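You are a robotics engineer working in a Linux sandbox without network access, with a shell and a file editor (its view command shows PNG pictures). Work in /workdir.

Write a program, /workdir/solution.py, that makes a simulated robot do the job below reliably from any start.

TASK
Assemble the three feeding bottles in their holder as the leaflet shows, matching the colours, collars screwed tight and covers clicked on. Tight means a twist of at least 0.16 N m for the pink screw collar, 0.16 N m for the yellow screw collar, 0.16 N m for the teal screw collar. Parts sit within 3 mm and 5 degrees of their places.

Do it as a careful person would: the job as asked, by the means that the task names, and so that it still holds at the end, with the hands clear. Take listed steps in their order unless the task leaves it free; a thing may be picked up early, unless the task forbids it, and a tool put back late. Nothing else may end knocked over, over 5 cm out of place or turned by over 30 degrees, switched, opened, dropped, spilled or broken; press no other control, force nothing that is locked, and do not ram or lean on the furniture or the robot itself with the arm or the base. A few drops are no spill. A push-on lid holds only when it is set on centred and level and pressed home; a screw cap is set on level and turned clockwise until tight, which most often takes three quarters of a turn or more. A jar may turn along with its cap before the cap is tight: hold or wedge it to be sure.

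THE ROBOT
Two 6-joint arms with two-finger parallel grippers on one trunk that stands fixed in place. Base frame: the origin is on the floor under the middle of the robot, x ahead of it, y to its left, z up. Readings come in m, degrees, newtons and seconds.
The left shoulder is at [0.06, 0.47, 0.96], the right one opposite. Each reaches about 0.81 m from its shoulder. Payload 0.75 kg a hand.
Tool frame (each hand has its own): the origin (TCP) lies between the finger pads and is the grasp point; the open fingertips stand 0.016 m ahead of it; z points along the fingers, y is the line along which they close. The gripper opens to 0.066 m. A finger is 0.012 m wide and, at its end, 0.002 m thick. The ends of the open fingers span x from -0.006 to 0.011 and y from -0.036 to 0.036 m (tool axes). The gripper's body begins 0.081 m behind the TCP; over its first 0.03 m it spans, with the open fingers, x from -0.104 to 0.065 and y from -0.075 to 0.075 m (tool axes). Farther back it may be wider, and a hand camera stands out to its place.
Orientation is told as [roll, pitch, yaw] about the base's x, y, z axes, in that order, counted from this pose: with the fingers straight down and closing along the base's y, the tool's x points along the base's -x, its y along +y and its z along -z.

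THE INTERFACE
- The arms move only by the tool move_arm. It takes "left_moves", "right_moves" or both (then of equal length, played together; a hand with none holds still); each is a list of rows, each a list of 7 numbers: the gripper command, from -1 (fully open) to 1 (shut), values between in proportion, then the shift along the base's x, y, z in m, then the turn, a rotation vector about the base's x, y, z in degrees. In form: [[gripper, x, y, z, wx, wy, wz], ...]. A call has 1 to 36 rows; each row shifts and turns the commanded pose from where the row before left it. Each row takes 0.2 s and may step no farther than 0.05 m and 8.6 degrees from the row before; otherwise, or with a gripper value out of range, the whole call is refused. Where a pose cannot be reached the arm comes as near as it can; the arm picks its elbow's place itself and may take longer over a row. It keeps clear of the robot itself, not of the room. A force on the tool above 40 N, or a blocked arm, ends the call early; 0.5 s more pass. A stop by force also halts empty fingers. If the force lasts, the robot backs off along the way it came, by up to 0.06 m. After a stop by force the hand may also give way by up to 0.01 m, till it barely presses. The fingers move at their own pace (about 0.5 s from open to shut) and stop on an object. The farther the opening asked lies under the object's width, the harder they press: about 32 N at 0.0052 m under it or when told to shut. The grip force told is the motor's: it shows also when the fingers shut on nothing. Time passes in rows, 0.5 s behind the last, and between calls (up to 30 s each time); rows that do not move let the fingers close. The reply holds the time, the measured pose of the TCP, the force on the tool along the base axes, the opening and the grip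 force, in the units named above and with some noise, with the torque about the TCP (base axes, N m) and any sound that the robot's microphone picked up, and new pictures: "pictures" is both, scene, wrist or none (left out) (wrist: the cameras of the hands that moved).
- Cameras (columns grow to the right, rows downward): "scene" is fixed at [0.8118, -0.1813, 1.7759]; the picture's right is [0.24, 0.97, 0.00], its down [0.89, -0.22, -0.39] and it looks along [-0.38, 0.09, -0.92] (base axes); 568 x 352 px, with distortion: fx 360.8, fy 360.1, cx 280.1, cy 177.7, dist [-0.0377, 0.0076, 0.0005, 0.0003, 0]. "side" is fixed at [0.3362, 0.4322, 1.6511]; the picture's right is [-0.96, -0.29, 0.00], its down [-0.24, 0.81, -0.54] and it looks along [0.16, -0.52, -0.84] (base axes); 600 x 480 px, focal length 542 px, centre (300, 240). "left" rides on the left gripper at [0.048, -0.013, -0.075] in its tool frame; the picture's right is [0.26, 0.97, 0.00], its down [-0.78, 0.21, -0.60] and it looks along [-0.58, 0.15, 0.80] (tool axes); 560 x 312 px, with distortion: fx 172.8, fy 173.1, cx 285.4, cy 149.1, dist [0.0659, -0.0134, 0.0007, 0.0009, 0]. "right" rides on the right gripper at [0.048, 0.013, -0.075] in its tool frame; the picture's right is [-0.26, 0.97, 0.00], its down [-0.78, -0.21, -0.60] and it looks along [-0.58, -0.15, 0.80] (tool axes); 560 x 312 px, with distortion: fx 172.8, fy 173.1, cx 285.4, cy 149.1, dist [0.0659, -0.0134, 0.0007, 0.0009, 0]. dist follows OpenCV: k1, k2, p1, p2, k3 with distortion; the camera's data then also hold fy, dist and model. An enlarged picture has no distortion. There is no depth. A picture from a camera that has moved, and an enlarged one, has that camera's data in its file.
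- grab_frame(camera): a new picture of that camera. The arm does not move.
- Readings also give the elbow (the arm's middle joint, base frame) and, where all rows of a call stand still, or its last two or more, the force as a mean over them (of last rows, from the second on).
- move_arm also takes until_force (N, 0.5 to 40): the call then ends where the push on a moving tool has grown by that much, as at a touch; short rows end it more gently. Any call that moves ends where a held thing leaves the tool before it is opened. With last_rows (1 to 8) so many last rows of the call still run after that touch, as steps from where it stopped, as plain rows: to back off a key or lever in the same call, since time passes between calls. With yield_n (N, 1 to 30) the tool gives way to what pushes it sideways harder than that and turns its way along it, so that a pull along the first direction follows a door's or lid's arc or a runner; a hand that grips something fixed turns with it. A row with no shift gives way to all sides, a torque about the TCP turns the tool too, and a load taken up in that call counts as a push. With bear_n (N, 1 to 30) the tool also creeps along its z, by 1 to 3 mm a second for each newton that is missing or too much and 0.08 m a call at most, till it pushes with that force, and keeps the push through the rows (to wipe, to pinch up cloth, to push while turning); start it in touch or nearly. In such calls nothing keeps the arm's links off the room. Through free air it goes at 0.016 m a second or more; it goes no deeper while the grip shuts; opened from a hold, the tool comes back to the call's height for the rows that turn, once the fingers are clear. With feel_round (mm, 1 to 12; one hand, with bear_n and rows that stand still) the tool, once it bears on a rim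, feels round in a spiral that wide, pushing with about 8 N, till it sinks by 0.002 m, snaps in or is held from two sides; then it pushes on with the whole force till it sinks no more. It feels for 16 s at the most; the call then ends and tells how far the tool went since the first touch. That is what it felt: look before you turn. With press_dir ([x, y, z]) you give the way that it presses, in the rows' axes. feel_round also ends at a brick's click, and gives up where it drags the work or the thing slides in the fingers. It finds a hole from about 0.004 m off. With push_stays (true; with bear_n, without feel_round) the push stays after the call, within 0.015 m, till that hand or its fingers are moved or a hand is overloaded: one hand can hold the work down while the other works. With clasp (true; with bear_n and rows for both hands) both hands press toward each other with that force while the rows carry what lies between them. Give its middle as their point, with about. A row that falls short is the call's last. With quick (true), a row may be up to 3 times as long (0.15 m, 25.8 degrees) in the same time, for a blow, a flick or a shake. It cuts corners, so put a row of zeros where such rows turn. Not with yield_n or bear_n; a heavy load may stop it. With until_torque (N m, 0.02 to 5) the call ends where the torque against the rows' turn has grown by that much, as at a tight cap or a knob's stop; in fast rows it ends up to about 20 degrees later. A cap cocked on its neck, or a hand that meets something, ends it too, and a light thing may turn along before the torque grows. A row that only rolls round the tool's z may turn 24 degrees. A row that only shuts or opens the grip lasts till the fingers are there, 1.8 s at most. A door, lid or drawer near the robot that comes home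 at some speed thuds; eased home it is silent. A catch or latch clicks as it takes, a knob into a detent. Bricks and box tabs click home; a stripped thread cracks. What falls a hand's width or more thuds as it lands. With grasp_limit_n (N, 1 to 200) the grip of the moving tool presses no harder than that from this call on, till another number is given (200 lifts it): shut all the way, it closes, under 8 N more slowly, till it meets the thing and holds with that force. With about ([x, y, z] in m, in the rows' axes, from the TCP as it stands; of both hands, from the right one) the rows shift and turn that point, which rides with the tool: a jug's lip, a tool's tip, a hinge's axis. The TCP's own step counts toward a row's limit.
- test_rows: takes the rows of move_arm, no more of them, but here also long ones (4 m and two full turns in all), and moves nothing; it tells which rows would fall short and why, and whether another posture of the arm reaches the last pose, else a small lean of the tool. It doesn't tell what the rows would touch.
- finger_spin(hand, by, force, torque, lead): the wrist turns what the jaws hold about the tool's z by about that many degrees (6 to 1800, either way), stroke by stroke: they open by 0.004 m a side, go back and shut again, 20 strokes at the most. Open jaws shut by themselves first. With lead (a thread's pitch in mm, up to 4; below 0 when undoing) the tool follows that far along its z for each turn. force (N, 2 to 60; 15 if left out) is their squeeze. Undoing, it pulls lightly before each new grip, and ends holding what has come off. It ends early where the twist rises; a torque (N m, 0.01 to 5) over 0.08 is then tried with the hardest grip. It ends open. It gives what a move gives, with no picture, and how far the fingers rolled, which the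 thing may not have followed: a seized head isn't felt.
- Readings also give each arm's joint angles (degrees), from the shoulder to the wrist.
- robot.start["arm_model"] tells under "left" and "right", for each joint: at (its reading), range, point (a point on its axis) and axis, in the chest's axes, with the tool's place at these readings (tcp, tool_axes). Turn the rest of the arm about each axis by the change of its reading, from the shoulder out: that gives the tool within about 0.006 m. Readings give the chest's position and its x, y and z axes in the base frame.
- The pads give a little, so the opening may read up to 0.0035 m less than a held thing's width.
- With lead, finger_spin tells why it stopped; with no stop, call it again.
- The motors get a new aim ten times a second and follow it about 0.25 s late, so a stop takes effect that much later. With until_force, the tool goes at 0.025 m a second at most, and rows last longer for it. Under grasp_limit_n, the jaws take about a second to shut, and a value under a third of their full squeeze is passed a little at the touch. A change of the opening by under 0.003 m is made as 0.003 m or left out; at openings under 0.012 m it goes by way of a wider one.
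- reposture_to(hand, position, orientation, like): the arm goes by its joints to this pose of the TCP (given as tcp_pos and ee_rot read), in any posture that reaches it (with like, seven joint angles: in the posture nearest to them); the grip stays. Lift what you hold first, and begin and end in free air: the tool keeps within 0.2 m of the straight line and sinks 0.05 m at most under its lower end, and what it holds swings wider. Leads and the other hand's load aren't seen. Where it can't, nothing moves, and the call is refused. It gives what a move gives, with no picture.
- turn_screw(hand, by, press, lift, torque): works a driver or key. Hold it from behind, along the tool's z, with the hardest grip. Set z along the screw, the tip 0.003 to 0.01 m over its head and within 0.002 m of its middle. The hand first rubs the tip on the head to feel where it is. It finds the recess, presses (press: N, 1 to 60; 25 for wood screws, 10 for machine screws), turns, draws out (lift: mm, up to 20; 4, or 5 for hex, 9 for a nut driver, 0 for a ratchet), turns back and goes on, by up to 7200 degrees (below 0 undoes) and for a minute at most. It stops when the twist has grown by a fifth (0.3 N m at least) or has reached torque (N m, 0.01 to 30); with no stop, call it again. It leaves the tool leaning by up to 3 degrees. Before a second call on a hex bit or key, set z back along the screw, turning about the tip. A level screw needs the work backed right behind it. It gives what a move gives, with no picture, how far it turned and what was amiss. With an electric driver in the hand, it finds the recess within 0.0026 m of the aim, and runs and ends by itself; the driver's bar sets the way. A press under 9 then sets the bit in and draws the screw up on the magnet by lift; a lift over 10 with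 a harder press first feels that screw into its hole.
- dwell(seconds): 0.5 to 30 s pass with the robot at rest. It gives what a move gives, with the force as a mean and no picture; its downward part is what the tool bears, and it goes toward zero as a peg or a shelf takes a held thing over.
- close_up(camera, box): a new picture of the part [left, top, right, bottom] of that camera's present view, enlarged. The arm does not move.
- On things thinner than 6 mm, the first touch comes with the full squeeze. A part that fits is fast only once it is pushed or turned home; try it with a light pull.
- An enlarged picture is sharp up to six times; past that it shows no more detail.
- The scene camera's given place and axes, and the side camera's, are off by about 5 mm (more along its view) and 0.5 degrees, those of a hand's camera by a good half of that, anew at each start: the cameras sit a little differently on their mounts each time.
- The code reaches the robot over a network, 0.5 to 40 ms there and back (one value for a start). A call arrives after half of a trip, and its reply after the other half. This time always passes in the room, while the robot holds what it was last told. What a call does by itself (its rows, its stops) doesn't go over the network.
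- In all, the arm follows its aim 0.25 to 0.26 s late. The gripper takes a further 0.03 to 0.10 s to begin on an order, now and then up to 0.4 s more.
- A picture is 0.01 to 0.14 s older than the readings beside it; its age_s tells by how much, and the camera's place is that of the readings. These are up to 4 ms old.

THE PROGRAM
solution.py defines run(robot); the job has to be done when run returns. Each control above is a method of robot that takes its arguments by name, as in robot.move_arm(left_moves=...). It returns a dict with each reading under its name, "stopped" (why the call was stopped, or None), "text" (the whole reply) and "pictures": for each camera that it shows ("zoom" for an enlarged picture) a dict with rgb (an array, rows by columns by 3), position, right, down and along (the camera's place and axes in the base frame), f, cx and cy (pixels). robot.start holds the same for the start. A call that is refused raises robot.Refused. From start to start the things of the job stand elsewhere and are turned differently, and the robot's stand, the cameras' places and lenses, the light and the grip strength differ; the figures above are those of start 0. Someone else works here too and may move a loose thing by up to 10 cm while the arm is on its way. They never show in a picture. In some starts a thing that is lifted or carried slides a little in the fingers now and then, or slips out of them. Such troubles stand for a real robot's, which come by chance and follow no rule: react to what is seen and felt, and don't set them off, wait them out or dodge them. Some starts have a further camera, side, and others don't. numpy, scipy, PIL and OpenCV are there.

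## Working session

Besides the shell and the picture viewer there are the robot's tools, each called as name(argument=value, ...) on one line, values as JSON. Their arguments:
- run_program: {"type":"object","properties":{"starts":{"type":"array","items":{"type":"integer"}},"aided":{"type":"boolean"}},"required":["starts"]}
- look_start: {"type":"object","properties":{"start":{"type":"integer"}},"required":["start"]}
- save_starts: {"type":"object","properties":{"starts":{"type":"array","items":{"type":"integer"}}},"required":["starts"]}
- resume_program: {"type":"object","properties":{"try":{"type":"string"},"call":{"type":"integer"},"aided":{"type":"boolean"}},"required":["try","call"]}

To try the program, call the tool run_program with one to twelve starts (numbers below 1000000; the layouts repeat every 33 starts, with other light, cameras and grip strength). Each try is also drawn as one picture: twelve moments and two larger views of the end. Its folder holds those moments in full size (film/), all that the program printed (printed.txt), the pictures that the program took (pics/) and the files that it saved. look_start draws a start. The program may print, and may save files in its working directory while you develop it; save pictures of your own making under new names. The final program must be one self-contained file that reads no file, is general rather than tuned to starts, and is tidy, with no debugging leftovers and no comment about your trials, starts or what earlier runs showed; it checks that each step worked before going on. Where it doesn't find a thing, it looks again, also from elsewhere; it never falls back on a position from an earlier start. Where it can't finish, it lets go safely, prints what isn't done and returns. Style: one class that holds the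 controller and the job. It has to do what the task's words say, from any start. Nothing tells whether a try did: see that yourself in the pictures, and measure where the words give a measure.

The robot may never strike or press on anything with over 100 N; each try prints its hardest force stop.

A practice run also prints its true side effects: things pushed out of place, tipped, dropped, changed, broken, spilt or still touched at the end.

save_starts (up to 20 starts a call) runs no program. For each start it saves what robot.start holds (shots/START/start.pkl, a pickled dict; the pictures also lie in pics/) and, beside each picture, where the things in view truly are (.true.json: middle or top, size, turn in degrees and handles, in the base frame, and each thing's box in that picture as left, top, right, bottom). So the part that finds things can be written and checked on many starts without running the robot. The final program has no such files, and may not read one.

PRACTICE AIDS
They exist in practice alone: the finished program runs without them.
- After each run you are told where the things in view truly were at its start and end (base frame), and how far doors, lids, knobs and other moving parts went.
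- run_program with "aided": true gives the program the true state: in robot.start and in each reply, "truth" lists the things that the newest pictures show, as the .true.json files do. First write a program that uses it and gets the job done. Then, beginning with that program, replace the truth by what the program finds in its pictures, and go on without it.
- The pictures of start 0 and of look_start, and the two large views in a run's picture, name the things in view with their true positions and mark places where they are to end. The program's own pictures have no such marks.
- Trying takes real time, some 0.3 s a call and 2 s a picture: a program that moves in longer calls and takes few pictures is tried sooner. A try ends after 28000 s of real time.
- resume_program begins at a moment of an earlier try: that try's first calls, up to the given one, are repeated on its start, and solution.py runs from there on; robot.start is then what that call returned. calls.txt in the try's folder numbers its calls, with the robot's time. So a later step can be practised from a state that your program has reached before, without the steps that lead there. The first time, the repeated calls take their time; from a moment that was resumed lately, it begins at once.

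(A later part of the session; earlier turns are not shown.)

```bash
cd /workdir/dev; cat src/80_act.py
```

```text
    # ---- seeing single parts

    def neighbours(self, T, without=()):
        return [(shape, pose) for shape, pose in self.bodies(without) if norm(pose[:3, 3] - T[:3, 3]) < 0.18]

    def locate(self, arm, part, radius):
        """Measure where a loose part is, within a distance of where it was last seen."""
        view = self.hand_view(arm, apply(part.T, part.shape.skin), radius + 0.008)
        others = self.neighbours(part.T, [part])
        finds = [sharpen([view], part.shape, part.T, rest_spread(part.T), others, 6 if radius else 2.5)]
        if radius:
            finds += fit_part([view], part.kind, part.shape, apply(part.T, part.shape.anchor), radius, self.board, others)
        best = max(finds, key=lambda find: find.support * (find.share + 1))
        self.note("locate", part.kind, view, [(part.shape, best.T)], part.T, best.share, best.support)
        if best.support < 0.5 or best.support + best.share < 0.62:
            raise RuntimeError(f"a {part.kind} is not where it was seen")
        part.T = respun(best.T, part.T)

    def holds(self, arm):
        """Whether a part that was taken still keeps the fingers apart."""
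        return arm.held is not None and self.finger_gap(arm) > 2.5 * MM

    def held_pose(self, arm):
        return self.tool(arm) @ inverse(arm.held.grasp)

    def inspect(self, arm, also=np.zeros((0, 3))):
        """Measure how the held part sits in the fingers. Returns the view, which also shows the points given."""
        part = arm.held
        if not self.holds(arm):
            raise RuntimeError(f"a {part.kind} is not in the fingers")
        view = self.hand_view(arm, np.vstack([apply(self.held_pose(arm), part.shape.skin), also]), 0.008)
        T = view.tool @ inverse(part.grasp)
        best = fit_held(view, part.kind, part.shape, T, self.finger_gap(arm), self.neighbours(T))
        if best.support < 0.55:
            view = self.hand_view(arm)
            best = fit_held(view, part.kind, part.shape, T, self.finger_gap(arm), self.neighbours(T))
        self.note("inspect", part.kind, view, [(part.shape, best.T)], T, best.squash, best.support)
        part.recognised, part.width = best.support > 0.5, max(part.width, self.finger_gap(arm))
        if part.recognised:
            part.grasp = inverse(respun(best.T, T)) @ view.tool
        return view

    def sight_stack(self, view, colour, foot, others=()):
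        """Where the foot of a bottle, or its empty ring, is in a view."""
        members = [(part.shape, part.level) for part in self.stacks[colour]] or [(SHAPES["ring", colour], 0)]
        top = UP * max(height + shape.height for shape, height in members)
        foot = frame([*foot[:2, 3], self.ring_pose(colour)[2, 3]], self.board[:3, :3])
        fit = align([view], stack_edges(members, others), foot, top, [0.003] * 3 + [0.01] * 3,
                    search_widths([view], apply(foot, top), 4), 0.25 * MM)
        self.note("stack", colour, view, [(shape, fit.T @ frame(UP * height)) for shape, height in members], foot, fit.count, fit.support)
        return frame(apply(fit.T, top) - top, self.board[:3, :3]) if fit.support > 0.3 else foot

    def sight(self, arm, colour, foot, audit=False):
        """Measure, in one picture, the held part in the fingers and the stack under it. Returns the stack's foot.

        An audit makes sure that the stack's top part is still there.
        """
        part = arm.held
        view = self.inspect(arm, apply(foot, circle(0.028, {"bottle": 0.012, "tube": 0.07}.get(part.kind, 0.09), 12)))
        if not part.recognised:
            raise RuntimeError(f"a {part.kind} sits oddly in the fingers")
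        held = [(part.shape, self.held_pose(arm))]
        foot = self.sight_stack(view, colour, foot, held)
        if audit:
            top = self.stacks[colour][-1]
            hide(view, apply(held[0][1], part.shape.skin))
            find = sharpen([view], top.shape, foot @ frame(UP * top.level), [MM] * 3 + [0.02] * 3,
                           held + self.neighbours(foot, [top]), 1.5)
            self.note("audit", top.kind, find.share, find.support)
            if find.share < -0.15 and find.support < 0.82:
                self.stacks[colour].pop()
                self.unsure.add(colour)
                raise RuntimeError(f"the {top.kind} of the {colour} bottle is not in its place any more")
        return foot

    def check_place(self, arm, part, colour, foot, rest, enough=0.8):
        """Look for a part that is not yet counted to a stack on top of it; it should rest so high over its place.

        It is added to the stack if it sits well, and to the loose parts if it sits askew. Returns whether it sits well.
        """
        part.level = SEATS[part.kind][0] * MM + rest
        part.T = foot @ frame(UP * part.level)
        view = self.hand_view(arm, apply(part.T, part.shape.skin), 0.016)
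        place = self.sight_stack(view, colour, foot, [(part.shape, part.T)]) @ frame(UP * part.level)
        others, finds = self.neighbours(place), []
        enough -= 0.12 * (part.kind == "bottle")
        for tilt, heights, widest in ((0, (0, 4, 8, -4), 4), (12, (4,), 4), (24, (7,), 6), (38, (12,), 6)):
            if not any(find.support > enough + 0.07 and find.share > 0.2 for find in finds):
                starts = [place @ frame(UP * height * MM) @ turn(2, heading * DEG) @ turn(1, tilt * DEG)
                          for height in heights for heading in range(0, 360 if tilt else 1, 45)]
                finds += [sharpen([view], part.shape, start, [0.003] * 3 + [0.1] * 3, others, widest) for start in starts]
        best = max(finds, key=lambda find: find.support + 0.3 * find.share + 0.02 * (find is finds[0]))
        self.note("seated", part.kind, view, [(part.shape, best.T)], place, best.share, best.support)
        if best.support < 0.55 or best.share < 0:
            return False
        off = apply(inverse(place) @ best.T, part.shape.anchor) - part.shape.anchor
        if norm(off[:2]) > 4 * MM or off[2] > 4.5 * MM or best.T[2, 2] < np.cos(5 * DEG) or best.support < enough:
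            part.T, part.quality = best.T, np.inf
            self.loose.append(part)
            return False
        self.add_to_stack(part, colour)
        return True

    def add_to_stack(self, part, colour):
        part.T = self.ring_pose(colour) @ frame(UP * part.level)
        self.stacks[colour].append(part)
        self.unsure.discard(colour)

    # ---- taking and setting down

    def hover_posture(self, arm, T, distance):
        """The posture that holds the tool a distance back from T, leaning outward if the arm is too short for that."""
        T, leans = backed_off(T, distance), np.arange(0, 31, 2) * DEG
        axis = unit(np.cross(T[:3, 3] - arm.shoulder, UP))
        options = self.joints_for(arm, np.array([frame(T[:3, 3], rotation(axis * lean) @ T[:3, :3]) for lean in leans]))
        return options[np.argmin(np.minimum(strain(options), 50) + leans / (1.5 * DEG) + 99 * np.isnan(options).any(1))]

    def pick(self, part, colour, plan):
        """Take a loose part that is meant for a ring. Returns the plan that it was in the end taken by."""
        for attempt in range(1, 5):
            arm, expected = plan.arm, part.T
            self.note("plan", arm.name, plan.cost, plan.direct, plan.width / MM, angle_between(plan.pose[:3, 2], -part.T[:3, 2]) / DEG)
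            arm.gap = opening(plan.width, plan.margin)
            self.travel(arm, self.hover_posture(arm, plan.pose, 0.065))
            self.locate(arm, part, 0.012)
            change = difference(part.T @ frame(part.shape.anchor), expected @ frame(part.shape.anchor))
            if norm(change[:3]) < attempt * 4 * MM and norm(change[3:]) < attempt * 5 * DEG:
                break
            plan = self.plan_pick(part, colour)
            if plan is None:
                raise RuntimeError(f"there is no way to take hold of a {part.kind}")
        else:
            raise RuntimeError(f"a {part.kind} does not keep still")
        hold = inverse(expected) @ plan.pose
        self.move_line(arm, backed_off(part.T @ hold, 0.025))
        self.locate(arm, part, 0)
        self.move_line(arm, part.T @ hold, 0.008)
        self.settle(arm, part.T @ hold, 1.5 * MM, 1.5 * MM, 3)
        self.set_gap(arm, 0, grasp_limit_n=GRIP_FORCES[part.kind])
        self.note("gripped", self.finger_gap(arm) / MM, self.reading[arm.name + "_gripper_force"], difference(self.tool(arm), part.T @ hold)[:3] / MM)
        if not max(plan.width - 0.018, 2.5 * MM) < self.finger_gap(arm) < plan.width + 0.014:
            raise RuntimeError(f"the fingers do not meet a {part.kind}")
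        self.loose = [other for other in self.loose if other is not part]
        part.grasp, part.width = inverse(part.T) @ self.tool(arm), plan.width
        arm.held = part
        self.set_gap(arm, 0)
        self.lift_clear(arm)
        self.inspect(arm)
        return plan

    def lift_clear(self, arm):
        """Lift the held part out of whatever it stands in."""
        heights = np.arange(0.03, 0.11, 0.01)
        room = self.clearance(frame(UP * heights[:, None]) @ self.tool(arm), self.load_points(arm))
        self.lift(arm, heights[np.argmax(np.minimum(room, 3 * MM))])

    def lower(self, arm, T):
        """Go down to a pose in short steps, but no farther than to where the load rests on something."""
        start = self.tool(arm)
        way = difference(T, start)
        for share in np.linspace(0, 1, int(norm(way[:3]) / 0.009) + 2)[1:]:
            if not self.bears(arm):
                self.move_through(arm, [displaced(start, way * share)], blind=True)
        if not self.bears(arm):
            self.settle(arm, T, 3 * MM, 1.5 * MM)
        if self.bears(arm):
            self.relax(arm)

    def let_go(self, arm, width):
        """Open the fingers and draw back."""
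        self.set_gap(arm, opening(width, LEAVING_MARGIN))
        arm.held = None
        self.move_line(arm, self.tool(arm, self.hover_posture(arm, self.tool(arm), 0.04)), 0.01)

    def set_aside(self, arm, colour):
        """Put the held part down on the mat, so that it can be taken in a better way."""
        part = arm.held
        finishes = [(other, self.seat_costs(other, part.kind, colour)) for other in self.arms]
        for _ in range(3):
            grasp = part.grasp
            stance = self.best_stance(part, [(arm, grasp_table(grasp, part.width).view(np.recarray), np.zeros(1))], finishes)
            if stance is None:
                raise RuntimeError(f"there is no room to set down a {part.kind}")
            self.note("aside", stance.cost, stance.rest[:3, 3], stance.rest[:3, 2])
            self.travel(arm, self.joints_for(arm, frame(UP * (0.03 if part.recognised else 0.06)) @ stance.pose))
            self.inspect(arm)
            if angle_between(inverse(grasp)[:3, 2], inverse(part.grasp)[:3, 2]) < 6 * DEG:
                break
        self.lower(arm, stance.pose @ inverse(grasp) @ part.grasp)
        part.T = stance.rest
        self.loose.append(part)
        self.let_go(arm, part.width)

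    def seat(self, arm, colour):
        """Bring the held part to its place on a ring's stack, or set it aside if its grasp does not allow that."""
        part, foot, way = arm.held, self.ring_pose(colour), self.plan_seat(arm, colour)
        height, clear, line_up, _, entered, drop = np.array(SEATS[part.kind]) * MM
        if way is None:
            return self.set_aside(arm, colour)
        self.note("seat cost", len(way), np.degrees(np.arccos(-(way[[0, -1]] @ part.grasp)[:, 2, 2])))

        def pose(stage, lift=0.0):
            return foot @ frame(UP * (height + lift)) @ way[stage] @ part.grasp

        def above():
            return self.held_pose(arm)[2, 3] - foot[2, 3] - height

        self.travel(arm, self.joints_for(arm, pose(0, clear - line_up)))
        foot = self.sight(arm, colour, foot, audit=part.kind in ("teat", "collar"))
        self.unsure.add(colour)
        self.clicked = False
        for _ in range(4 if len(way) > 2 else 8):
            self.move_line(arm, pose(0), 0.006)
            foot = self.sight(arm, colour, foot)
            self.settle(arm, pose(0), {"bottle": 1.5, "tube": 2}.get(part.kind, 0.9) * MM)
            self.note("lined", difference(self.tool(arm), pose(0)) / np.repeat([MM, DEG], 3))
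            self.move_line(arm, pose(1), 0.003)
            if len(way) > 2:
                self.settle(arm, pose(1), 1.5 * MM, 1.8 * MM, 2)
                self.note("dipped", difference(self.tool(arm), pose(1)) / np.repeat([MM, DEG], 3), self.reading[arm.name + "_ft_force"])
                self.settle(arm, pose(2), 0.8 * MM, 3 * MM, 2)
                self.note("hooked", difference(self.tool(arm), pose(2)) / np.repeat([MM, DEG], 3), self.reading[arm.name + "_ft_force"])
                self.move_line(arm, pose(3), 0.002)
            foot = self.sight(arm, colour, foot)
            self.note("down", np.r_[difference(self.tool(arm), pose(-1))[:2], above()] / MM, self.reading[arm.name + "_ft_force"])
            if above() > entered or self.bears(arm):
                self.relax(arm)
                self.note("relaxed", above() / MM)
            if above() < entered or self.clicked:
                break
            self.lift(arm, max(line_up - above(), 0))
        else:
            raise RuntimeError(f"the {part.kind} does not go onto the {colour} bottle's place")
        if above() > drop:
            self.move_line(arm, frame(UP * (drop - above())) @ self.tool(arm), 0.004)
            if self.bears(arm):
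                self.relax(arm)
        self.let_go(arm, part.width)
        part.fast, part.turned, part.level = part.kind not in ("collar", "cover"), 0.0, height
        if part.kind == "cover" and self.clicked:
            part.fast = True
            self.add_to_stack(part, colour)
        elif not self.check_place(arm, part, colour, foot, THREAD_DEPTH * (part.kind == "collar")):
            raise RuntimeError(f"the {part.kind} of the {colour} bottle does not sit well")

    # ---- screwing and pressing

    def stroke(self, plan, foot, level):
        """Grip a collar and turn it clockwise, with its bottle pressed down and, as planned, tipped to wedge it.

        Returns how far it turned, and whether the twist then showed it to be tight.
        """
        arm, place = plan.arm, frame(UP * level) @ turn(2, plan.first)
        self.settle(arm, foot @ place @ plan.hold, MM, 2 * MM, 2)
        self.set_gap(arm, 0, grasp_limit_n=200)
        if abs(self.finger_gap(arm) / MM - GRIPS["collar"][0][2]) > 4:
            raise RuntimeError("the fingers do not meet the collar")
        grasp, q = inverse(foot @ place) @ self.tool(arm), self.joints(arm)
        lead = dead_band(q) * [0, 1, 1, 0, 0, 0] * np.sign(bend(q, -UP))
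        down, side = -(11 if plan.lean else 13) * UP, plan.way * 18 * plan.lean
        shares = np.linspace(0, 1, 5 if plan.lean else 1)

        def pose(turned, share=1.0):
            return tipped(foot, plan.way, share * plan.lean) @ place @ turn(2, -turned) @ grasp

        self.move_through(arm, [pose(0, share) for share in shares], down + np.outer(shares, side), lead=lead)
        self.note("leaning", difference(self.tool(arm), pose(0)) / np.repeat([MM, DEG], 3), self.reading[arm.name + "_ft_force"])
        self.note("truth", foot)
        sweep, turned, twists = plan.first - plan.last, 0.0, [0.0, 0.0]
        while turned < sweep and min(twists[-2:]) < TIGHT_TWIST:
            step = (5 if twists[-1] < TIGHT_TWIST / 2 else 2.5) * DEG if plan.lean else sweep
            angles = np.linspace(turned, min(turned + step, sweep), int(step / (7 * DEG)) + 2)[1:]
            self.move_through(arm, [pose(angle) for angle in angles], down + side, blind=True, lead=lead)
            twists.append(self.reading[arm.name + "_moment"] @ tipped(foot, plan.way, plan.lean)[:3, 2])
            turned = angles[-1]
        self.note("stroke", plan.lean / DEG, turned / DEG, difference(self.tool(arm), pose(turned)) / np.repeat([MM, DEG], 3), self.reading[arm.name + "_ft_force"], np.round(twists[2:], 2))
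        self.note("truth", foot)
        if plan.lean:
            self.move_through(arm, [pose(turned, share) for share in shares[::-1]], down / 2, blind=True, lead=lead)
        self.relax(arm)
        self.set_gap(arm, opening(GRIPS["collar"][0][2] * MM, STROKE_MARGIN))
        self.note("truth", foot)
        return turned, min(twists[-2:]) >= TIGHT_TWIST

    def screw(self, colour):
        """Run a collar down its thread, then wedge the bottle and turn on until the twist is high enough."""
        collar, foot, tight = self.stacks[colour][-1], self.ring_pose(colour), False
        width, seat = GRIPS["collar"][0][2] * MM, SEATS["collar"][0] * MM
        for lean in (0, *WEDGE_TILTS):
            plan, turned = self.plan_strokes(colour, lean), 0.0
            arm, goal = plan.arm, collar.turned + 110 * DEG if lean else THREAD_TURN - 25 * DEG
            self.note("strokes", arm.name, plan.first / DEG, plan.last / DEG, plan.cost, plan.way, np.degrees(np.arccos(-plan.hold[2, 2])))

            def pose(angle):
                return foot @ frame(UP * collar.level) @ turn(2, plan.first - angle) @ plan.hold

            arm.gap = opening(width, LEAVING_MARGIN)
            self.travel(arm, self.hover_posture(arm, pose(0), 0.04))
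            foot = self.sight_stack(self.hand_view(arm, apply(collar.T, collar.shape.skin), 0.02), colour, foot)
            self.settle(arm, self.tool(arm, self.hover_posture(arm, pose(0), 0.025)), 1.5 * MM, 5 * MM, 2)
            while collar.turned < goal and not tight:
                self.move_line(arm, pose(turned), 0.008)
                self.move_through(arm, [pose(angle) for angle in np.linspace(turned, 0, int(turned / (8 * DEG)) + 2)[1:]])
                foot = self.sight_stack(self.hand_view(arm, apply(collar.T, collar.shape.skin), 0.02), colour, foot)
                turned, tight = self.stroke(plan, foot, collar.level)
                collar.turned += turned
                collar.level = seat + THREAD_DEPTH * max(1 - collar.turned / THREAD_TURN, 0)
            self.let_go(arm, width)
            if tight:
                break
        else:
            raise RuntimeError(f"the {colour} collar does not get tight")
        self.unsure.add(colour)
        collar.fast = self.check_place(arm, self.stacks[colour].pop(), colour, foot, 0, 0.65)
        if not collar.fast:
            raise RuntimeError(f"the {colour} collar is not down on its bottle")

    def hover_over_stack(self, kind, colour):
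        """Bring the arm that can best work there over the place of a part in a stack. Returns the arm."""
        holds = grasps(kind)
        holds = holds[holds.suits & (holds.slant > 17 * DEG) & (holds.slant < 62 * DEG)]
        options = []
        for arm in self.arms:
            cost, poses = self.rate(arm, self.seat_pose(kind, colour), holds, LEAVING_MARGIN, self.bodies(), (0, 0.05))
            best = np.unravel_index(np.argmin(cost + holds.slant), cost.shape)
            options.append((cost[best] + holds.slant[best[1]], arm, poses[best]))
        cost, arm, pose = min(options, key=lambda option: option[0])
        if not np.isfinite(cost):
            raise RuntimeError(f"no hand gets to the {colour} bottle")
        arm.gap = opening(holds.width[0], LEAVING_MARGIN)
        self.travel(arm, self.hover_posture(arm, pose, 0.05))
        return arm

    def press(self, colour):
        """Press a cover down with the shut fingertips until it clicks."""
        cover, foot = self.stacks[colour][-1], self.ring_pose(colour)
        arm = self.hover_over_stack("cover", colour)
        attitude, top = self.tool(arm)[:3, :3], UP * (cover.level + cover.shape.height)

        def pose(above):
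            return frame(apply(foot, top) + UP * above, attitude) @ frame([-0.005, 0, -0.016])

        self.lift(arm, max(pose(0.015)[2, 3] - self.tool(arm)[2, 3], 0))
        arm.gap = 0.002
        self.move_line(arm, pose(0.012))
        foot = self.sight_stack(self.hand_view(arm, apply(cover.T, cover.shape.skin), 0.02), colour, foot)
        self.settle(arm, pose(0.008), 1.5 * MM)
        self.move_line(arm, pose(0), 0.004)
        drift, self.clicked = np.zeros(6), False
        for force in range(6, 60, 5):
            self.move_through(arm, [displaced(pose(0), -drift)], -force * UP, blind=True)
            drift += difference(self.tool(arm), pose(0)) * [0.7, 0.7, 0, 0.7, 0.7, 0]
            self.note("press", force, difference(self.tool(arm), pose(0)) / np.repeat([MM, DEG], 3), self.reading[arm.name + "_ft_force"], self.clicked)
            missed = self.tool(arm)[2, 3] < pose(-0.009)[2, 3]
            if self.clicked or missed or norm(self.reading[arm.name + "_ft_force"]) > 34:
                break
        self.relax(arm)
        self.lift(arm, 0.03)
        cover.fast = self.clicked
        if not cover.fast:
            self.loose.append(self.stacks[colour].pop())
            self.unsure.add(colour)
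            raise RuntimeError(f"the {colour} cover does not click")

    # ---- the job

    def undone(self, kind):
        """The colours of the bottles for which that step is still to be done."""
        index = STEPS.index(kind)
        return [colour for colour, stack in self.stacks.items() if len(stack) <= index or not stack[index].fast]

    def advance(self, kind):
        """Do the next thing for a step: fasten a part that is in its place, or fetch one."""
        for colour in self.undone(kind):
            if len(self.stacks[colour]) > STEPS.index(kind):
                return self.screw(colour) if kind == "collar" else self.press(colour)
        parts = [part for part in self.loose if part.kind == kind]
        leftward = sum(apply(inverse(self.board), part.T[:3, 3])[1] for part in parts) > 0
        for detours in (False, True):
            for colour in self.undone(kind)[::-1 if leftward else 1]:
                plans = [(self.plan_pick(part, colour, detours), part) for part in parts if part.colour in (None, colour)]
                plans = [(plan, part) for plan, part in plans if plan and (detours or plan.cost < 4.5)]
                if plans:
                    plan, part = min(plans, key=lambda option: option[0].cost)
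                    self.failed_grasps.append(plan.pose)
                    plan = self.pick(part, colour, plan)
                    self.failed_grasps.pop()
                    return self.seat(plan.arm, colour) if plan.direct else self.set_aside(plan.arm, colour)
        raise RuntimeError(f"no {kind} is to be seen within reach")

    def free_hands(self):
        """After a mishap: stop pressing, set down what a hand still holds, and draw back."""
        for arm in self.arms:
            self.relax(arm)
            if self.holds(arm):
                self.inspect(arm)
                self.lift_clear(arm)
                self.set_aside(arm, arm.held.colour or self.undone(arm.held.kind)[0])
            elif self.tool(arm)[2, 3] < self.board[2, 3] + 0.18:
                arm.held = None
                self.set_gap(arm, min(self.finger_gap(arm) + 2 * LEAVING_MARGIN, FULL_GAP))
                self.lift(arm, 0.05)
            arm.held = None

    def take_stock(self, kind, closely=False):
        """Find the parts for a step. Look on the stacks where one may be, and with the hands' cameras if any is missing."""
        def missing(own):
            found = [part for part in self.loose if (part.kind, part.colour) == (kind, own)]
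            count = self.still_wanted().count((kind, own)) - len(found)
            if count < 0:
                weakest = min(found, key=lambda part: part.quality)
                self.loose = [part for part in self.loose if part is not weakest]
            return count > 0

        self.survey(kind if closely else None)
        owns = {colour: None if kind in ("tube", "teat") else colour for colour in self.undone(kind)}
        for colour, own in owns.items():
            if len(self.stacks[colour]) == STEPS.index(kind) and (colour in self.unsure or closely and missing(own)):
                part = Record(kind=kind, colour=own, shape=SHAPES[kind, own], fast=kind not in ("collar", "cover"),
                              turned=0.0)
                count = len(self.loose)
                self.check_place(self.hover_over_stack(kind, colour), part, colour, self.ring_pose(colour),
                                 THREAD_DEPTH * (kind == "collar"), 0.68)
                if len(self.loose) == count:
                    self.unsure.discard(colour)
        if any([missing(own) for own in owns.values()]) and not closely:
            self.take_stock(kind, True)

    def next_step(self):
        return next((kind for kind in STEPS if self.undone(kind)), None)

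    def assemble(self):
        """Do the leaflet's steps in order, each for all three bottles, going on after mishaps."""
        record, idle, surveyed = 0, 0, None
        while kind := self.next_step():
            try:
                if surveyed != kind:
                    self.free_hands()
                    self.take_stock(kind, closely=idle > 3)
                    surveyed = kind
                if self.undone(kind):
                    self.advance(kind)
            except self.MISHAPS as mishap:
                print(f"Trying again: {mishap}")
                self.note("mishap", mishap)
                surveyed = None
            done = sum(part.fast for part in self.placed())
            record, idle = max(record, done), 0 if done > record else idle + 1
            self.note("mark", f"{kind} {len(self.undone(kind))}")
            if idle > 12:
                raise RuntimeError(f"the {kind}s do not get into their places")

    def prepare(self):
        for arm in self.arms:
            self.park(arm)
        self.find_board()
        for arm in self.arms:
            self.calibrate(arm)
        self.note("mark", "calibrated")

    def withdraw(self):
        """Set down whatever is still held and take both hands away."""
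        for _ in range(3):
            try:
                if any(arm.held for arm in self.arms) or self.placed() and self.next_step():
                    self.free_hands()
                for arm in self.arms:
                    self.park(arm)
                return
            except self.MISHAPS as mishap:
                print(f"While drawing back: {mishap}")

    def run(self):
        try:
            self.prepare()
            self.assemble()
        except self.MISHAPS as mishap:
            print(f"Giving up: {mishap}")
        self.withdraw()
        for kind in STEPS:
            for colour in self.undone(kind):
                print(f"Not done: the step '{kind}' of the {colour} bottle.")
        if not self.next_step():
            print("All three bottles are assembled.")


def run(robot):
    BottleJob(robot).run()
```

```bash
cd /workdir/dev; cat src/70_plan.py; cat devjob.py; cat x4.py x6.py
```

```text
    # ---- choosing grasps

    def rate(self, arm, T, holds, margin, bodies=None, lifts=(0,), turns=TURNS, brush=0.0):
        """Cost of each grasp (columns) at each turn about the axis (rows) of a part at pose T, and the tool poses.

        The fingers are open by a margin, and the tool must also reach the poses lifts higher.
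        Without bodies, only the ground is kept clear of.
        """
        poses = (T @ turns)[:, None] @ holds.pose
        cost = np.where((poses[..., 2, 2] < 0.05) & (np.abs(poses[..., 2, 1]) < 0.72), 0.0, np.inf)
        if abs(T[2, 2]) < 0.8:
            cost += (poses[..., 2, 1] / 0.3) ** 2
        for failed in self.failed_grasps:
            alike = (poses[..., :3, :3] * failed[:3, :3]).sum((-1, -2)) > 1 + 2 * np.cos(18 * DEG)
            cost += 1.5 * (alike & (norm(poses[..., :3, 3] - failed[:3, 3]) < 0.012))
        for lift in lifts:
            usable = np.isfinite(cost)
            cost[usable] += strain(self.joints_for(arm, frame(UP * lift) @ poses[usable])) / len(lifts)
        ground = ground_height(apply(inverse(self.board), T[:3, 3]), (BOARD,) if bodies is None else ())
        for width in np.unique(holds.width):
            points = hand_points(opening(width, margin), brush)
            usable = np.isfinite(cost) & (holds.width == width)
            lowest = (poses[usable][:, 2] @ np.c_[points[:, :3], np.ones(len(points))].T).min(1)
            cost[usable] += np.where(lowest > self.board[2, 3] + ground, 0, np.inf)
            usable &= np.isfinite(cost)
            if bodies is not None and usable.any():
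                room = np.concatenate([np.minimum(self.clearance(chunk, points, bodies, 0.012),
                                                  self.clearance(backed_off(chunk, 0.025), points, bodies, 0.012))
                                       for chunk in np.array_split(poses[usable], usable.sum() // 150 + 1)])
                cost[usable] += np.where(room > 0, 2 * (1 - room / 0.012) ** 2, np.inf)
        return cost, poses

    def seat_pose(self, kind, colour):
        return self.ring_pose(colour) @ frame(UP * SEATS[kind][0] * MM)

    def rate_seat(self, arm, kind, colour, holds):
        _, clear, _, lowered, _, drop = np.array(SEATS[kind]) * MM
        lowest = min(lowered + 2 * MM, drop)
        return self.rate(arm, frame(UP * lowest) @ self.seat_pose(kind, colour), holds, LEAVING_MARGIN, self.bodies(),
                         (0, clear - lowest))[0]

    def plan_seat(self, arm, colour):
        """The poses, from its place, by which the held part gets there; None if its grasp does not allow that."""
        part, options = arm.held, []
        ahead = unit(np.cross(part.grasp[:3, 1], UP))
        for side in (ahead, -ahead, None) if part.kind in HOOKS else (None,):
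            way = way_down(part.kind, side)
            ends = np.array([frame(rotation=way[0, :3, :3]) @ part.grasp, part.grasp])
            cost = self.rate_seat(arm, part.kind, colour, grasp_table(ends, part.width).view(np.recarray)).max(1)
            extra = 4 if side is None else ((np.arccos(-ends[0, 2, 2]) - 35 * DEG) / (45 * DEG)) ** 2
            if cost.min() < 7:
                options.append((cost.min() + extra, self.TURNS[np.argmin(cost)] @ way))
        return min(options, key=lambda option: option[0])[1] if options else None

    def seat_costs(self, arm, kind, colour):
        """For each grasp, the cost of setting the part into its place with it."""
        holds = grasps(kind)
        cost = np.full(len(holds), np.inf)
        usable = holds.suits & (holds.slant > 17 * DEG) & (holds.slant < 82 * DEG)
        cost[usable] = self.rate_seat(arm, kind, colour, holds[usable]).min(0)
        return cost + ((holds.slant - 35 * DEG) / (45 * DEG)) ** 2

    def pick_costs(self, arm, part, T, usable, careful=True, margin=OPEN_MARGIN, brush=0.0):
        """For each of the usable grasps, the cost of taking the part from pose T with it, and the tool's pose."""
        holds = grasps(part.kind)
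        cost, poses = np.full(len(holds), np.inf), np.zeros_like(holds.pose)
        if usable.any():
            bodies = self.bodies([part]) + [(part.shape, T)] if careful else None
            costs, options = self.rate(arm, T, holds[usable], margin, bodies, (0, 0.03), brush=brush)
            cost[usable], poses[usable] = costs.min(0), options[costs.argmin(0), np.arange(usable.sum())]
        return cost, poses

    def free_spots(self, part):
        """Places on the mat, in front of the holder or beside it, with room round them."""
        spots = np.moveaxis(np.mgrid[-0.125:0.06:0.02, -0.3:0.31:0.02, 0:1], 0, -1).reshape(-1, 3)
        room = np.minimum(box_distance(spots, *JIG) + 0.01, box_distance(spots, *RACK))
        preference = np.abs(spots[:, 1]) * 0.1 + np.maximum(spots[:, 0], 0) * 0.2
        spots = apply(self.board, spots)
        for shape, T in self.bodies([part]):
            room = np.minimum(room, norm((spots[:, None] - apply(T, shape.skin[::5]))[..., :2]).min(1))
        chosen = []
        for index in np.argsort(preference - np.minimum(room, 0.075)):
            if room[index] > part.shape.radius + 0.012 and all(norm(spots[index] - spot) > 0.055 for spot in chosen):
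                chosen.append(spots[index])
        return chosen[:8]

    def has_room(self, part, T):
        """Whether a part at pose T lies on the board, clear of everything."""
        skin = apply(T, part.shape.skin[::3])
        local = apply(inverse(self.board), skin)
        rooms = [shape_distance(shape, apply(inverse(pose), skin)).min() for shape, pose in self.neighbours(T, [part])]
        rooms += [box_distance(local, *box).min() for box in (JIG, RACK)]
        return min(rooms) > 0.008 and (np.abs(local[:, :2]) < BOARD[1][:2]).all()

    def stances(self, part, lying):
        """Ways to set a part down on the mat: its pose at rest, its pose as it is let go, and a cost."""
        kind, shape, result = part.kind, part.shape, []
        lie = next(tilt for tilt, _, _ in RESTS[kind] if tilt > 60)
        for spot in self.free_spots(part):
            if lying:
                for heading in np.arange(0, 360, 20) * DEG:
                    T = resting_pose(shape, spot, heading, [lie], self.board)
                    T = frame((spot - apply(T, shape.middle)) * [1, 1, 0]) @ T
                    result.append((T, T, 1.0))
            elif kind != "tube":
                T = frame(spot)
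                result.append((T, T, 0.0))
                for lean in {"teat": (15, 30), "collar": (15, 30), "cover": (12,)}.get(kind, ()):
                    result += [(T, resting_pose(shape, spot, heading, [lean], self.board), lean / 12)
                               for heading in np.arange(0, 360, 45) * DEG]
        return [stance for stance in result if self.has_room(part, stance[1])]

    def best_stance(self, part, offers, finishes):
        """The best way to set the part down so that some arm can then take it to its place, or None.

        offers: (arm, grasps, their costs so far); finishes: (arm, cost of seating with each grasp).
        """
        def onward(T, careful):
            key = (T.tobytes(), careful)
            if key not in known:
                known[key] = min((self.pick_costs(arm, part, T, np.isfinite(cost), careful)[0] + cost).min()
                                 for arm, cost in finishes)
            return known[key]

        def judge(stance, offer, careful):
            (rest, release, cost), (arm, holds, before) = stance, offer
            costs, poses = self.rate(arm, release, holds, LEAVING_MARGIN, self.bodies([part]) if careful else None,
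                                     (0, 0.03))
            row, index = np.unravel_index(np.argmin(costs + before), costs.shape)
            cost += costs[row, index] + before[index]
            if np.isfinite(cost):
                cost += min(onward(rest, careful), 30)
            return Record(cost=cost, arm=arm, index=index, pose=poses[row, index], rest=rest)

        known, best = {}, Record(cost=np.inf)
        for lying in (False, True):
            rough = [(judge(stance, offer, False).cost, stance, offer)
                     for stance in self.stances(part, lying) for offer in offers]
            for rank, (cost, stance, offer) in enumerate(sorted(rough, key=lambda option: option[0])[:40]):
                if cost + rank / 8 < best.cost:
                    best = min(best, judge(stance, offer, True), key=lambda option: option.cost)
            if best.cost < 8:
                break
        return best if np.isfinite(best.cost) else None

    def plan_pick(self, part, colour, detours=True):
        """How to take a part that is meant for a ring, directly or to set it down for a better grasp; or None."""
        holds = grasps(part.kind)
        finishes = [(arm, self.seat_costs(arm, part.kind, colour)) for arm in self.arms]
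        best = Record(cost=np.inf)
        for extra, margin in ((0, OPEN_MARGIN), (2, TIGHT_MARGIN)):
            for arm, finish in finishes if best.cost > extra else ():
                cost, poses = self.pick_costs(arm, part, part.T, np.isfinite(finish), margin=margin)
                cost += finish + extra
                index = np.argmin(cost)
                if cost[index] < best.cost:
                    best = Record(arm=arm, pose=poses[index], width=holds.width[index], margin=margin,
                                  cost=cost[index], direct=True)
        for extra, margin, brush in ((3, OPEN_MARGIN, 0), (5, TIGHT_MARGIN, 0), (9, TIGHT_MARGIN, BRUSH))[:3 * detours]:
            offers, poses = [], {}
            for arm in self.arms if best.cost > 2.5 * extra - 3 else ():
                cost, options = self.pick_costs(arm, part, part.T, (holds.risk < LAST_RESORT) | (brush > 0), True,
                                                margin, brush)
                cost += holds.risk
                usable = np.argsort(cost)[:40]
                usable = usable[cost[usable] < cost.min() + 4]
                if len(usable):
                    offers.append((arm, holds[usable], cost[usable]))
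                    poses[arm.name] = options[usable], holds.width[usable]
            stance = self.best_stance(part, offers, finishes) if offers else None
            if stance and stance.cost + extra < best.cost:
                pose, width = (column[stance.index] for column in poses[stance.arm.name])
                best = Record(arm=stance.arm, pose=pose, width=width, margin=margin, cost=stance.cost + extra,
                              direct=False, rest=stance.rest)
        return best if np.isfinite(best.cost) else None

    def plan_strokes(self, colour, lean):
        """How to turn a collar: arm, grasp, the way to tip the bottle, and the turns at which a stroke starts and ends."""
        holds = grasps("collar")
        holds = holds[holds.suits & (holds.slant > 12 * DEG) & (holds.slant < 72 * DEG)]
        holds.pose = frame(-UP * 0.002) @ holds.pose
        foot, level = self.ring_pose(colour), frame(UP * SEATS["collar"][0] * MM)
        angles = np.arange(165, -166, -5) * DEG
        plans = []
        for arm in self.arms:
            upright = self.rate(arm, foot @ level, holds, STROKE_MARGIN, self.bodies(), (0, THREAD_DEPTH),
                                turn(2, angles))[0]
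            sideways = unit(np.cross(UP, foot[:3, 3] - arm.shoulder))
            for way in (sideways, -sideways) if lean else (sideways,):
                cost = np.maximum(upright, self.rate(arm, tipped(foot, way, lean) @ level, holds, 0,
                                                     self.bodies(self.stacks[colour]), (0,), turn(2, angles))[0])
                for steps in range(4, 10 if lean else 25):
                    worst = (np.lib.stride_tricks.sliding_window_view(cost, steps + 1, 0).max(-1) + holds.slant
                             + (12 if lean else 30) / steps)
                    first, index = np.unravel_index(worst.argmin(), worst.shape)
                    plans.append(Record(arm=arm, hold=holds.pose[index], way=way, lean=lean, cost=worst.min(),
                                        first=angles[first], last=angles[first + steps]))
        best = min(plans, key=lambda plan: plan.cost)
        if not np.isfinite(best.cost):
            raise RuntimeError(f"there is no way to turn the {colour} collar")
        return best
import os
os.environ.setdefault('OMP_NUM_THREADS','1'); os.environ.setdefault('OPENBLAS_NUM_THREADS','1')
import pickle, time, traceback, glob, shutil
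from job import *
cv2.setNumThreads(1)
np.set_printoptions(precision=3,suppress=True,linewidth=200)
class TimeUp(Exception): pass
class Proxy:
    cap=1e9
    def __init__(s,robot): s.r=robot; s.start=robot.start; s.n=0; s.Refused=robot.Refused; s.truth=robot.start.get('truth'); s.log=open('calls.log','w',buffering=1)
    def __getattr__(s,name):
        f=getattr(s.r,name)
        def call(**k):
            s.n+=1; r=f(**k)
            if r.get('time_s',0)>s.cap: raise TimeUp()
            if r.get('truth'): s.truth=r['truth']
            if 'time_s' in r and 'left_tcp_pos' in r:
                h='left' if 'left_moves' in k or k.get('hand')=='left' else 'right'
                rows=np.array(k.get(h+'_moves',[[0]*7]))
                print(s.n,name,h[0],len(rows),'g%.2f'%rows[-1,0],(rows.sum(0)[1:]*[1e3,1e3,1e3,1,1,1]).round(1),{a:b for a,b in k.items() if 'moves' not in a},'t',r['time_s'],(np.array(r[h+'_tcp_pos'])*1e3).round(1),r[h+'_ee_rot'],'F',np.round(r[h+'_ft_force'],1),'M',np.round(r[h+'_moment'],2),'gap %.1f'%(r[h+'_finger_gap']*1e3),'%.1f'%r[h+'_gripper_force'],r['stopped'] or '',extra(r['text']),file=s.log)
            return r
        return call
def extra(text):
    return ' | '.join(l for l in text.split('\n') if l.strip() and not l.startswith(('left_','right_','time_s','chest')))
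def overlay(view,bodies):
    im=np.ascontiguousarray(np.clip(view.rgb[:,:,::-1],0,255).astype(np.uint8))
    for shape,T in bodies:
        E=shape_edges(shape,apply(inverse(T),view.T[:3,3]),.002)
        E=unblocked(E,T,apply(inverse(T),view.T[:3,3]),[b for b in bodies if b[0] is not shape])
        for uv in np.clip(project(view,apply(T,E[:,:3])),-2000,4000): cv2.circle(im,tuple(np.int32(uv*16).tolist()),12,(0,0,255),-1,cv2.LINE_AA,4)
    return im
def name_of(shape): return next(k for k,v in SHAPES.items() if v is shape)
def fmt(w):
    if isinstance(w,np.ndarray): return str(w.round(3 if np.abs(w).max()<1 else 1))
    if isinstance(w,float): return '%.3f'%w
    return str(w)
class Pk(pickle.Pickler):
    def persistent_id(s,o):
        if isinstance(o,Record) and hasattr(o,'stencils'): return name_of(o)
class Upk(pickle.Unpickler):
    def persistent_load(s,k): return SHAPES[k]
def load(path): return Upk(open(path,'rb')).load()
class Dev(BottleJob):
    def __init__(s,robot,resume=None):
        s.out=open('log.txt','w',buffering=1); os.makedirs('v',exist_ok=True); os.makedirs('ck',exist_ok=True); s.t0=time.time()
        p=Proxy(robot)
        if resume:
            s.__dict__.update(load(resume)); s.robot=p; s.MISHAPS=(RuntimeError,ValueError,robot.Refused); s.unsure=getattr(s,'unsure',set()); s.reading=dict(s.reading,**robot.start); [setattr(x,'level',getattr(x,'level',SEATS[x.kind][0]*MM)) for st in s.stacks.values() for x in st]; p.n=int(os.path.basename(resume).split('_')[0])
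        else: super().__init__(p)
    def true_offset(s):
        return np.zeros(3)
    def note(s,*w):
        head='%4d %5.0f '%(s.robot.n,s.reading['time_s'])
        if w[0]=='survey': return s.note_survey(w[1])
        if w[0]=='mishap': w=['MISHAP',str(w[1])[:150],'@',' '.join('%s:%d'%(f.name,f.lineno) for f in traceback.extract_tb(w[1].__traceback__)[1:])]
        if w[0]=='truth':
            if s.robot.truth:
                s.robot.grab_frame(camera='scene'); c=min(COLOURS,key=lambda c:norm(s.ring_pose(c)[:3,3]-w[1][:3,3]))
                t=[t for t in s.robot.truth if (c in t['name'] and t['centre'][2]>.8) or 'holder' in t['name']]; y={x['name'][-6:]:x['yaw'] for x in t}
                w=['  T',' | '.join('%s %s y%.0f t%s'%(t['name'][-6:],t['centre'][2],t['yaw'],t['tilt']) for t in t),'REL %.0f'%((y.get('collar',0)-y.get('bottle',0))%360)]
            else: return
        if w[0]=='mark':
            s.mark=w[2] if len(w)>2 else None
            with open('ck/%d_%s.pkl'%(s.robot.n,w[1].replace(' ','_')),'wb') as f: Pk(f).dump({k:v for k,v in s.__dict__.items() if k not in('robot','out','t0','MISHAPS')})
            print(head,'=====',w[1],'real %.0f cpu %.0f'%(time.time()-s.t0,time.process_time()),file=s.out); return
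        if len(w)>2 and isinstance(w[2],Record) and hasattr(w[2],'rgb'):
            view,bodies,prior=w[2:5]; base='v/%04d_%s_%s'%(s.robot.n,w[0],w[1])
            cv2.imwrite(base+'.jpg',overlay(view,bodies))
            pic=dict(view.picture); pic['rgb']=cv2.imencode('.png',pic['rgb'])[1]
            arm=min(s.arms,key=lambda a:norm(s.tool(a)[:3,3]-view.tool[:3,3]))
            with open(base+'.pkl','wb') as f: Pk(f).dump(dict(picture=pic,T=view.T,tool=view.tool,gain=arm.gain,arm=arm.name,squash=getattr(arm.held,'squash',1),gap=s.finger_gap(arm),bodies=bodies,prior=prior,board=s.board,all=s.bodies(),truth=s.robot.truth))
            shape,T=bodies[0]; a=frame(shape.anchor if w[0]!='stack' else UP*.1*(name_of(shape)[0]!='ring'))
            d=difference(respun(T,prior)@a,prior@a)/np.repeat([MM,DEG],3); more=''
            if w[0]=='inspect':
                G=inverse(view.tool)@T; more='in hand %s axis %s'%((apply(G,UP*GRIPS[w[1]][0][0]*MM)*1e3).round(1),G[:3,2].round(3))
            else: more='at %s tilt %.1f'%((apply(inverse(s.board)@T,shape.anchor*(w[0]=='locate'))*1e3).round(1),np.degrees(np.arccos(T[2,2])))
            print(head,w[0],w[1],'d',d.round(1),*['%.2f'%x for x in w[5:]],more,file=s.out); return
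        print(head,*map(fmt,w),file=s.out)
    def note_survey(s,views):
        for k,v in enumerate(views): cv2.imwrite('v/%04d_survey%d.jpg'%(s.robot.n,k),overlay(v,[(p.shape,p.T) for p in s.loose]))
        if len(s.loose)<len(s.still_wanted()) or len(s.loose)==15:
          with open('v/%04d_survey.pkl'%s.robot.n,'wb') as f: Pk(f).dump(dict(views=[Record(**dict(vars(v),rgb=cv2.imencode('.png',v.rgb.clip(0,255).astype(np.uint8))[1],code=None,seen=cv2.imencode('.png',(v.seen*255).astype(np.uint8))[1])) for v in views],board=s.board,leaflet=s.leaflet,wanted=s.still_wanted(),truth=s.robot.start.get('truth')))
        s.note('surveyed',len(s.loose),'of',len(s.still_wanted()),' '.join('%s%s:t%.0f/q%.2f'%((p.colour or '')[:1],p.kind[:3],np.degrees(np.arccos(p.T[2,2])),p.quality) for p in s.loose))
def main(robot,f,resume=None,cls=Dev,cap=1e9):
    Proxy.cap=cap
    j=cls(robot,resume)
    try: f(j)
    except TimeUp: pass
    except Exception: traceback.print_exc(file=j.out); print(traceback.format_exc()[-300:])
    j.note('end real %.0f cpu %.0f'%(time.time()-j.t0,time.process_time()))
from x3 import *
import glob,os
for run in sorted(glob.glob('../runs/02[36]_*')):
    run=os.path.basename(run); L=open('../runs/%s/log.txt'%run).read().split('\n'); R={r[0]:r for r in rows(run)}; out=[]
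    lean=None
    for l in L:
        w=l.split()
        if len(w)>2 and w[2]=='leaning': n0=int(w[0])
        if len(w)>2 and w[2]=='stroke':
            n=int(w[0]); e=np.array(re.findall(r'\[([^\]]*)\]',l)[0].split(),float); k=n+1+(float(w[3])>0)
            if k not in R or n0-1 not in R: continue
            z0=R[n0-1][5][2]
            out.append('%s%.0f:e%.0f/%.0f z%+.0f%+.0f'%('W' if float(w[3]) else '',float(w[4]),np.hypot(*e[:2]),np.hypot(*e[3:5]),R[n][5][2]-z0,R[k+1][5][2]-z0))
    print(run[-3:],' '.join(o for o in out if abs(int(re.search(r'([+-]\d+)$',o)[1]))>4 or float(re.search(r'/(\d+)',o)[1])>3.5),'of',len(out))
from devjob import *
import sys
np.set_printoptions(precision=2,suppress=True,linewidth=200)
def data(run,h):
    start,L=pickle.load(open('../runs/%s/log.pkl'%run,'rb')); aim=start[h].copy(); sh=np.array([.06,.47*(1 if h=='left' else -1),.96]); out=[]
    for name,rows,T,q,t,F,stop,tag in L:
        if name!=h: continue
        for r in rows: aim=displaced(aim,np.r_[r[1:4],r[4:]*DEG])
        out.append((tag,q,aim.copy(),T,t))
    return start[h],sh,out
if __name__=='__main__':
  for run,h in (('027_start143','left'),('027_start139','right')):
    s,sh,out=data(run,h); print(run,h,'start rot',Rotation.from_matrix(s[:3,:3]@np.diag([-1,1,-1])).as_rotvec()/DEG,s[:3,3]*1e3,solve_joints(frame(-sh)@s)/DEG)
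    for tag,q,aim,T,t in out:
        if tag.startswith(('edge','turn')): print('%7s'%tag,(q/DEG).round(),'cart',difference(aim,T)/np.repeat([MM,DEG],3),'jt',(solve_joints(frame(-sh)@aim)-q)/DEG)
```

```bash
cd /workdir/dev; python x6.py | head -150; cat ../solution.py | head -80
```

```text
027_start143 left start rot [ 0.4  0.3 -0. ] [ 299.9  189.8 1095.6] [-49.45   2.51  80.11   0.03  97.87 -49.44]
  edge1 [-43.  -6. 114.  -0.  61.   0.] cart [ 0.7   2.25 -7.83  1.58  0.24  0.16] jt [-0.25  1.02  0.28  1.2  -0.05 -0.81]
 edge-1 [-43.  -5. 114.   0.  62.   0.] cart [ 1.94 -2.64  8.25 -1.   -2.02  0.37] jt [-0.55 -1.19 -0.07  0.91 -0.88 -1.24]
  edge1 [-43.  17.  91.   0.  52.  -1.] cart [ 1.84  4.07 -4.86  1.12 -0.02  0.37] jt [ 0.14  0.42  0.17  1.09  0.18 -0.6 ]
 edge-1 [-43.  17.  90.   1.  53.  -1.] cart [ 2.51 -3.51 17.13 -1.34 -2.18  0.34] jt [-0.39 -1.48 -0.58  0.95 -0.44 -1.08]
   turn [-50.  23.  83.  20.  66. -63.] cart [ 2.01 -3.15 -0.67  0.1   0.29  0.51] jt [-0.03  1.   -1.53 -0.21  0.91 -0.2 ]
   turn [-36.  24.  81. -20.  68.  62.] cart [ 3.94 -1.69 -0.8   0.19 -1.2   0.17] jt [-0.24  0.25 -0.32  0.86 -0.94 -0.34]
   turn [-43.  18.  90.   1.  53.  -0.] cart [ 0.5  -2.38 15.55 -0.66 -1.92  0.58] jt [-0.64 -1.44 -0.47  1.51  0.12 -1.75]
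  edge1 [-43.  28.  77.  -0.  39.   0.] cart [-0.23  0.91 -5.67  0.92 -0.06  0.56] jt [-0.31  0.43  0.17  1.73  0.   -1.65]
 edge-1 [-43.  29.  77.   1.  40.  -0.] cart [ 2.51 -4.38 29.07 -1.95 -2.42  0.47] jt [-0.37 -1.93 -1.25  1.06  0.1  -1.35]
   turn [-53.  40.  58.  34.  67. -69.] cart [ 1.42 -2.6   1.99 -0.01  0.02  0.66] jt [-0.11  1.02 -2.23 -0.13  1.44  0.06]
   turn [-33.  41.  55. -33.  70.  66.] cart [ 2.96 -1.53  2.48 -0.12 -1.15  0.25] jt [-0.15 -0.09 -0.32  0.5  -0.76 -0.05]
   turn [-43.  29.  76.   2.  41.  -0.] cart [-0.19 -1.03 24.26 -0.91 -2.14  0.61] jt [-0.52 -2.08 -0.41  2.    0.38 -1.95]
  edge1 [-43.  39.  66.  -1.  25.   1.] cart [ 2.84 -1.03 -0.58  0.61 -0.07  0.83] jt [-0.23  0.79 -1.5   2.62  1.09 -2.66]
 edge-1 [-43.  40.  63.  -0.  26.   0.] cart [ 0.24 -2.79 36.16 -1.98 -2.45  0.77] jt [-0.48 -2.45 -0.96  2.49  0.29 -2.83]
  edge1 [-43. -12. 124.  -4.   7.   4.] cart [ 0.92 -0.48 -6.3   0.69  0.21  0.75] jt [ -0.55   0.74   0.18  10.79  -0.26 -11.03]
 edge-1 [-42. -10. 124.  -3.   7.   3.] cart [-0.63 -2.42 15.93 -1.06 -1.84  0.59] jt [ -0.99  -1.21  -0.78  12.98   0.01 -13.26]
  edge1 [-43.  41.  55.   0.  80.  -0.] cart [ 1.68  1.23 -0.95  0.65 -0.54  0.04] jt [-0.09  0.18 -0.14  0.86  0.01 -0.22]
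 edge-1 [-43.  42.  52.   0.  81.  -0.] cart [ 1.6  -3.66 26.14 -1.55 -2.76  0.15] jt [-0.45 -2.37 -0.48  0.84 -0.21 -0.65]
027_start139 right start rot [ 1.4   1.5  -0.12] [ 330.5 -711.5  992.2] [-41.78   3.21  99.13   0.05  79.71 -41.68]
  edge1 [ 43.  -6. 114.  -0.  61.   0.] cart [-1.28  1.05 -6.39  0.05  1.36  0.01] jt [-0.3   0.94  0.13  1.15 -0.1  -0.68]
 edge-1 [ 43.  -5. 115.  -0.  61.   0.] cart [ 3.3   3.9  10.64  2.12 -1.24  0.2 ] jt [-0.36 -1.1  -0.64  0.92 -0.61 -0.88]
  edge1 [43. 16. 91. -0. 52.  0.] cart [-1.7   1.54 -5.08  0.14  1.18  0.46] jt [-0.16  0.69 -0.2   1.35  0.28 -1.09]
 edge-1 [43. 18. 90.  0. 53. -0.] cart [ 3.77  3.71 21.85  2.49 -1.78  0.2 ] jt [-0.28 -1.79 -0.92  0.94 -0.27 -0.8 ]
   turn [ 36.  23.  82.  20.  66. -63.] cart [2.44 2.4  0.96 0.   0.14 0.37] jt [ 0.01  0.78 -1.43  0.03  0.84 -0.1 ]
   turn [ 50.  24.  81. -20.  68.  62.] cart [ 1.29  3.81  1.35  1.11  0.02 -0.04] jt [-0.11  0.15 -0.57  0.73 -0.48 -0.1 ]
   turn [43. 18. 89.  1. 54. -0.] cart [ 0.62  0.68 15.51  1.93 -0.85  0.34] jt [-0.41 -1.65 -0.13  1.32 -0.12 -1.19]
  edge1 [43. 28. 78. -0. 39.  0.] cart [-0.58  0.7  -3.31  0.07  1.14  0.25] jt [-0.23  0.58 -0.62  1.52  0.83 -1.09]
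 edge-1 [43. 29. 76. -0. 40.  0.] cart [ 2.51  2.01 29.33  2.45 -1.94  0.57] jt [-0.32 -2.23 -0.81  1.4  -0.04 -1.51]
   turn [ 33.  40.  57.  34.  68. -68.] cart [ 1.04  1.7   4.34  0.18 -0.32  0.69] jt [ 0.03  0.43 -1.56 -0.06  0.99 -0.11]
   turn [ 53.  41.  55. -33.  71.  66.] cart [ 1.28  2.09  3.21  1.29 -0.26 -0.02] jt [-0.15 -0.3  -0.07  0.45 -0.79  0.3 ]
   turn [42. 29. 76.  2. 41. -1.] cart [-0.09 -0.24 23.59  1.83 -1.04  0.54] jt [-0.36 -2.09 -0.34  1.59  0.48 -1.54]
  edge1 [43. 39. 66. -1. 24.  1.] cart [-3.1   1.12 -2.5   0.2   1.06  0.68] jt [-0.09  0.06  0.04  2.73  0.54 -2.3 ]
 edge-1 [43. 40. 64.  1. 26. -1.] cart [ 2.97  1.23 37.46  2.4  -2.46  0.66] jt [-0.34 -2.41 -1.16  1.88  0.16 -2.24]
  edge1 [ 44. -12. 125.  -7.   6.   8.] cart [-0.47 -0.07 -5.8  -0.43  1.03  0.9 ] jt [ -0.66   0.5    0.05  13.38   0.49 -13.71]
 edge-1 [ 43. -11. 124.   3.   7.  -3.] cart [ 1.94  0.23 16.33  1.7  -1.39  0.42] jt [-0.61 -1.15 -0.87  8.22 -0.02 -8.4 ]
  edge1 [43. 41. 54. -0. 80.  0.] cart [-4.04  1.4  -1.88  0.14  0.99  0.13] jt [ 0.11  0.13  0.09  0.79  0.41 -0.09]
 edge-1 [43. 42. 53.  0. 81.  0.] cart [ 4.03  2.09 27.45  2.81 -2.06  0.13] jt [-0.38 -2.49 -0.51  0.72 -0.41 -0.55]
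import sys
sys.path.insert(0,'/workdir/dev')
from devjob import *
class X(Dev):
    LOG=[]
    def command(s,arm,rows,**o):
        r=super().command(arm,rows,**o); s.LOG.append((arm.name,np.array(rows),s.read_pose(arm),s.joints(arm),s.reading['time_s'],s.reading[arm.name+'_ft_force'],r,getattr(s,'tag','')))
        return r
def f(j):
    start={a.name:j.read_pose(a) for a in j.arms}
    for a in j.arms: j.park(a)
    j.find_board()
    for a in j.arms:
        for r,z,tilt in ((.35,.22,10),(.5,.2,20),(.6,.2,35),(.68,.2,50),(.45,.3,60),(.56,.17,5)):
            az=-a.side*.75; P=np.array([a.shoulder[0]+r*np.cos(az),a.shoulder[1]+r*np.sin(az),.75+z])
            T=tool_pose(P,az,tilt*DEG); q=j.joints_for(a,T)
            if np.isnan(q).any() or q[2]<25*DEG: continue
            j.tag='travel'; j.travel(a,q)
            for sign in (1,-1):
                j.tag='pre'; j.follow(a,[q-sign*np.array([1,3,2,2,2,2])*DEG]*2); j.tag='edge%d'%sign; j.follow(a,[q-sign*.5*DEG,q,q])
            if tilt in (20,35):
                for a0,a1 in ((0,50),(50,-50),(-50,0)):
                    j.tag='turn'; j.move_through(a,[frame(P)@turn(2,x*DEG)@frame(-P)@T for x in np.linspace(a0,a1,14)[1:]])
    pickle.dump((start,j.LOG),open('log.pkl','wb'))
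def run(robot): main(robot,f,cls=X)
```

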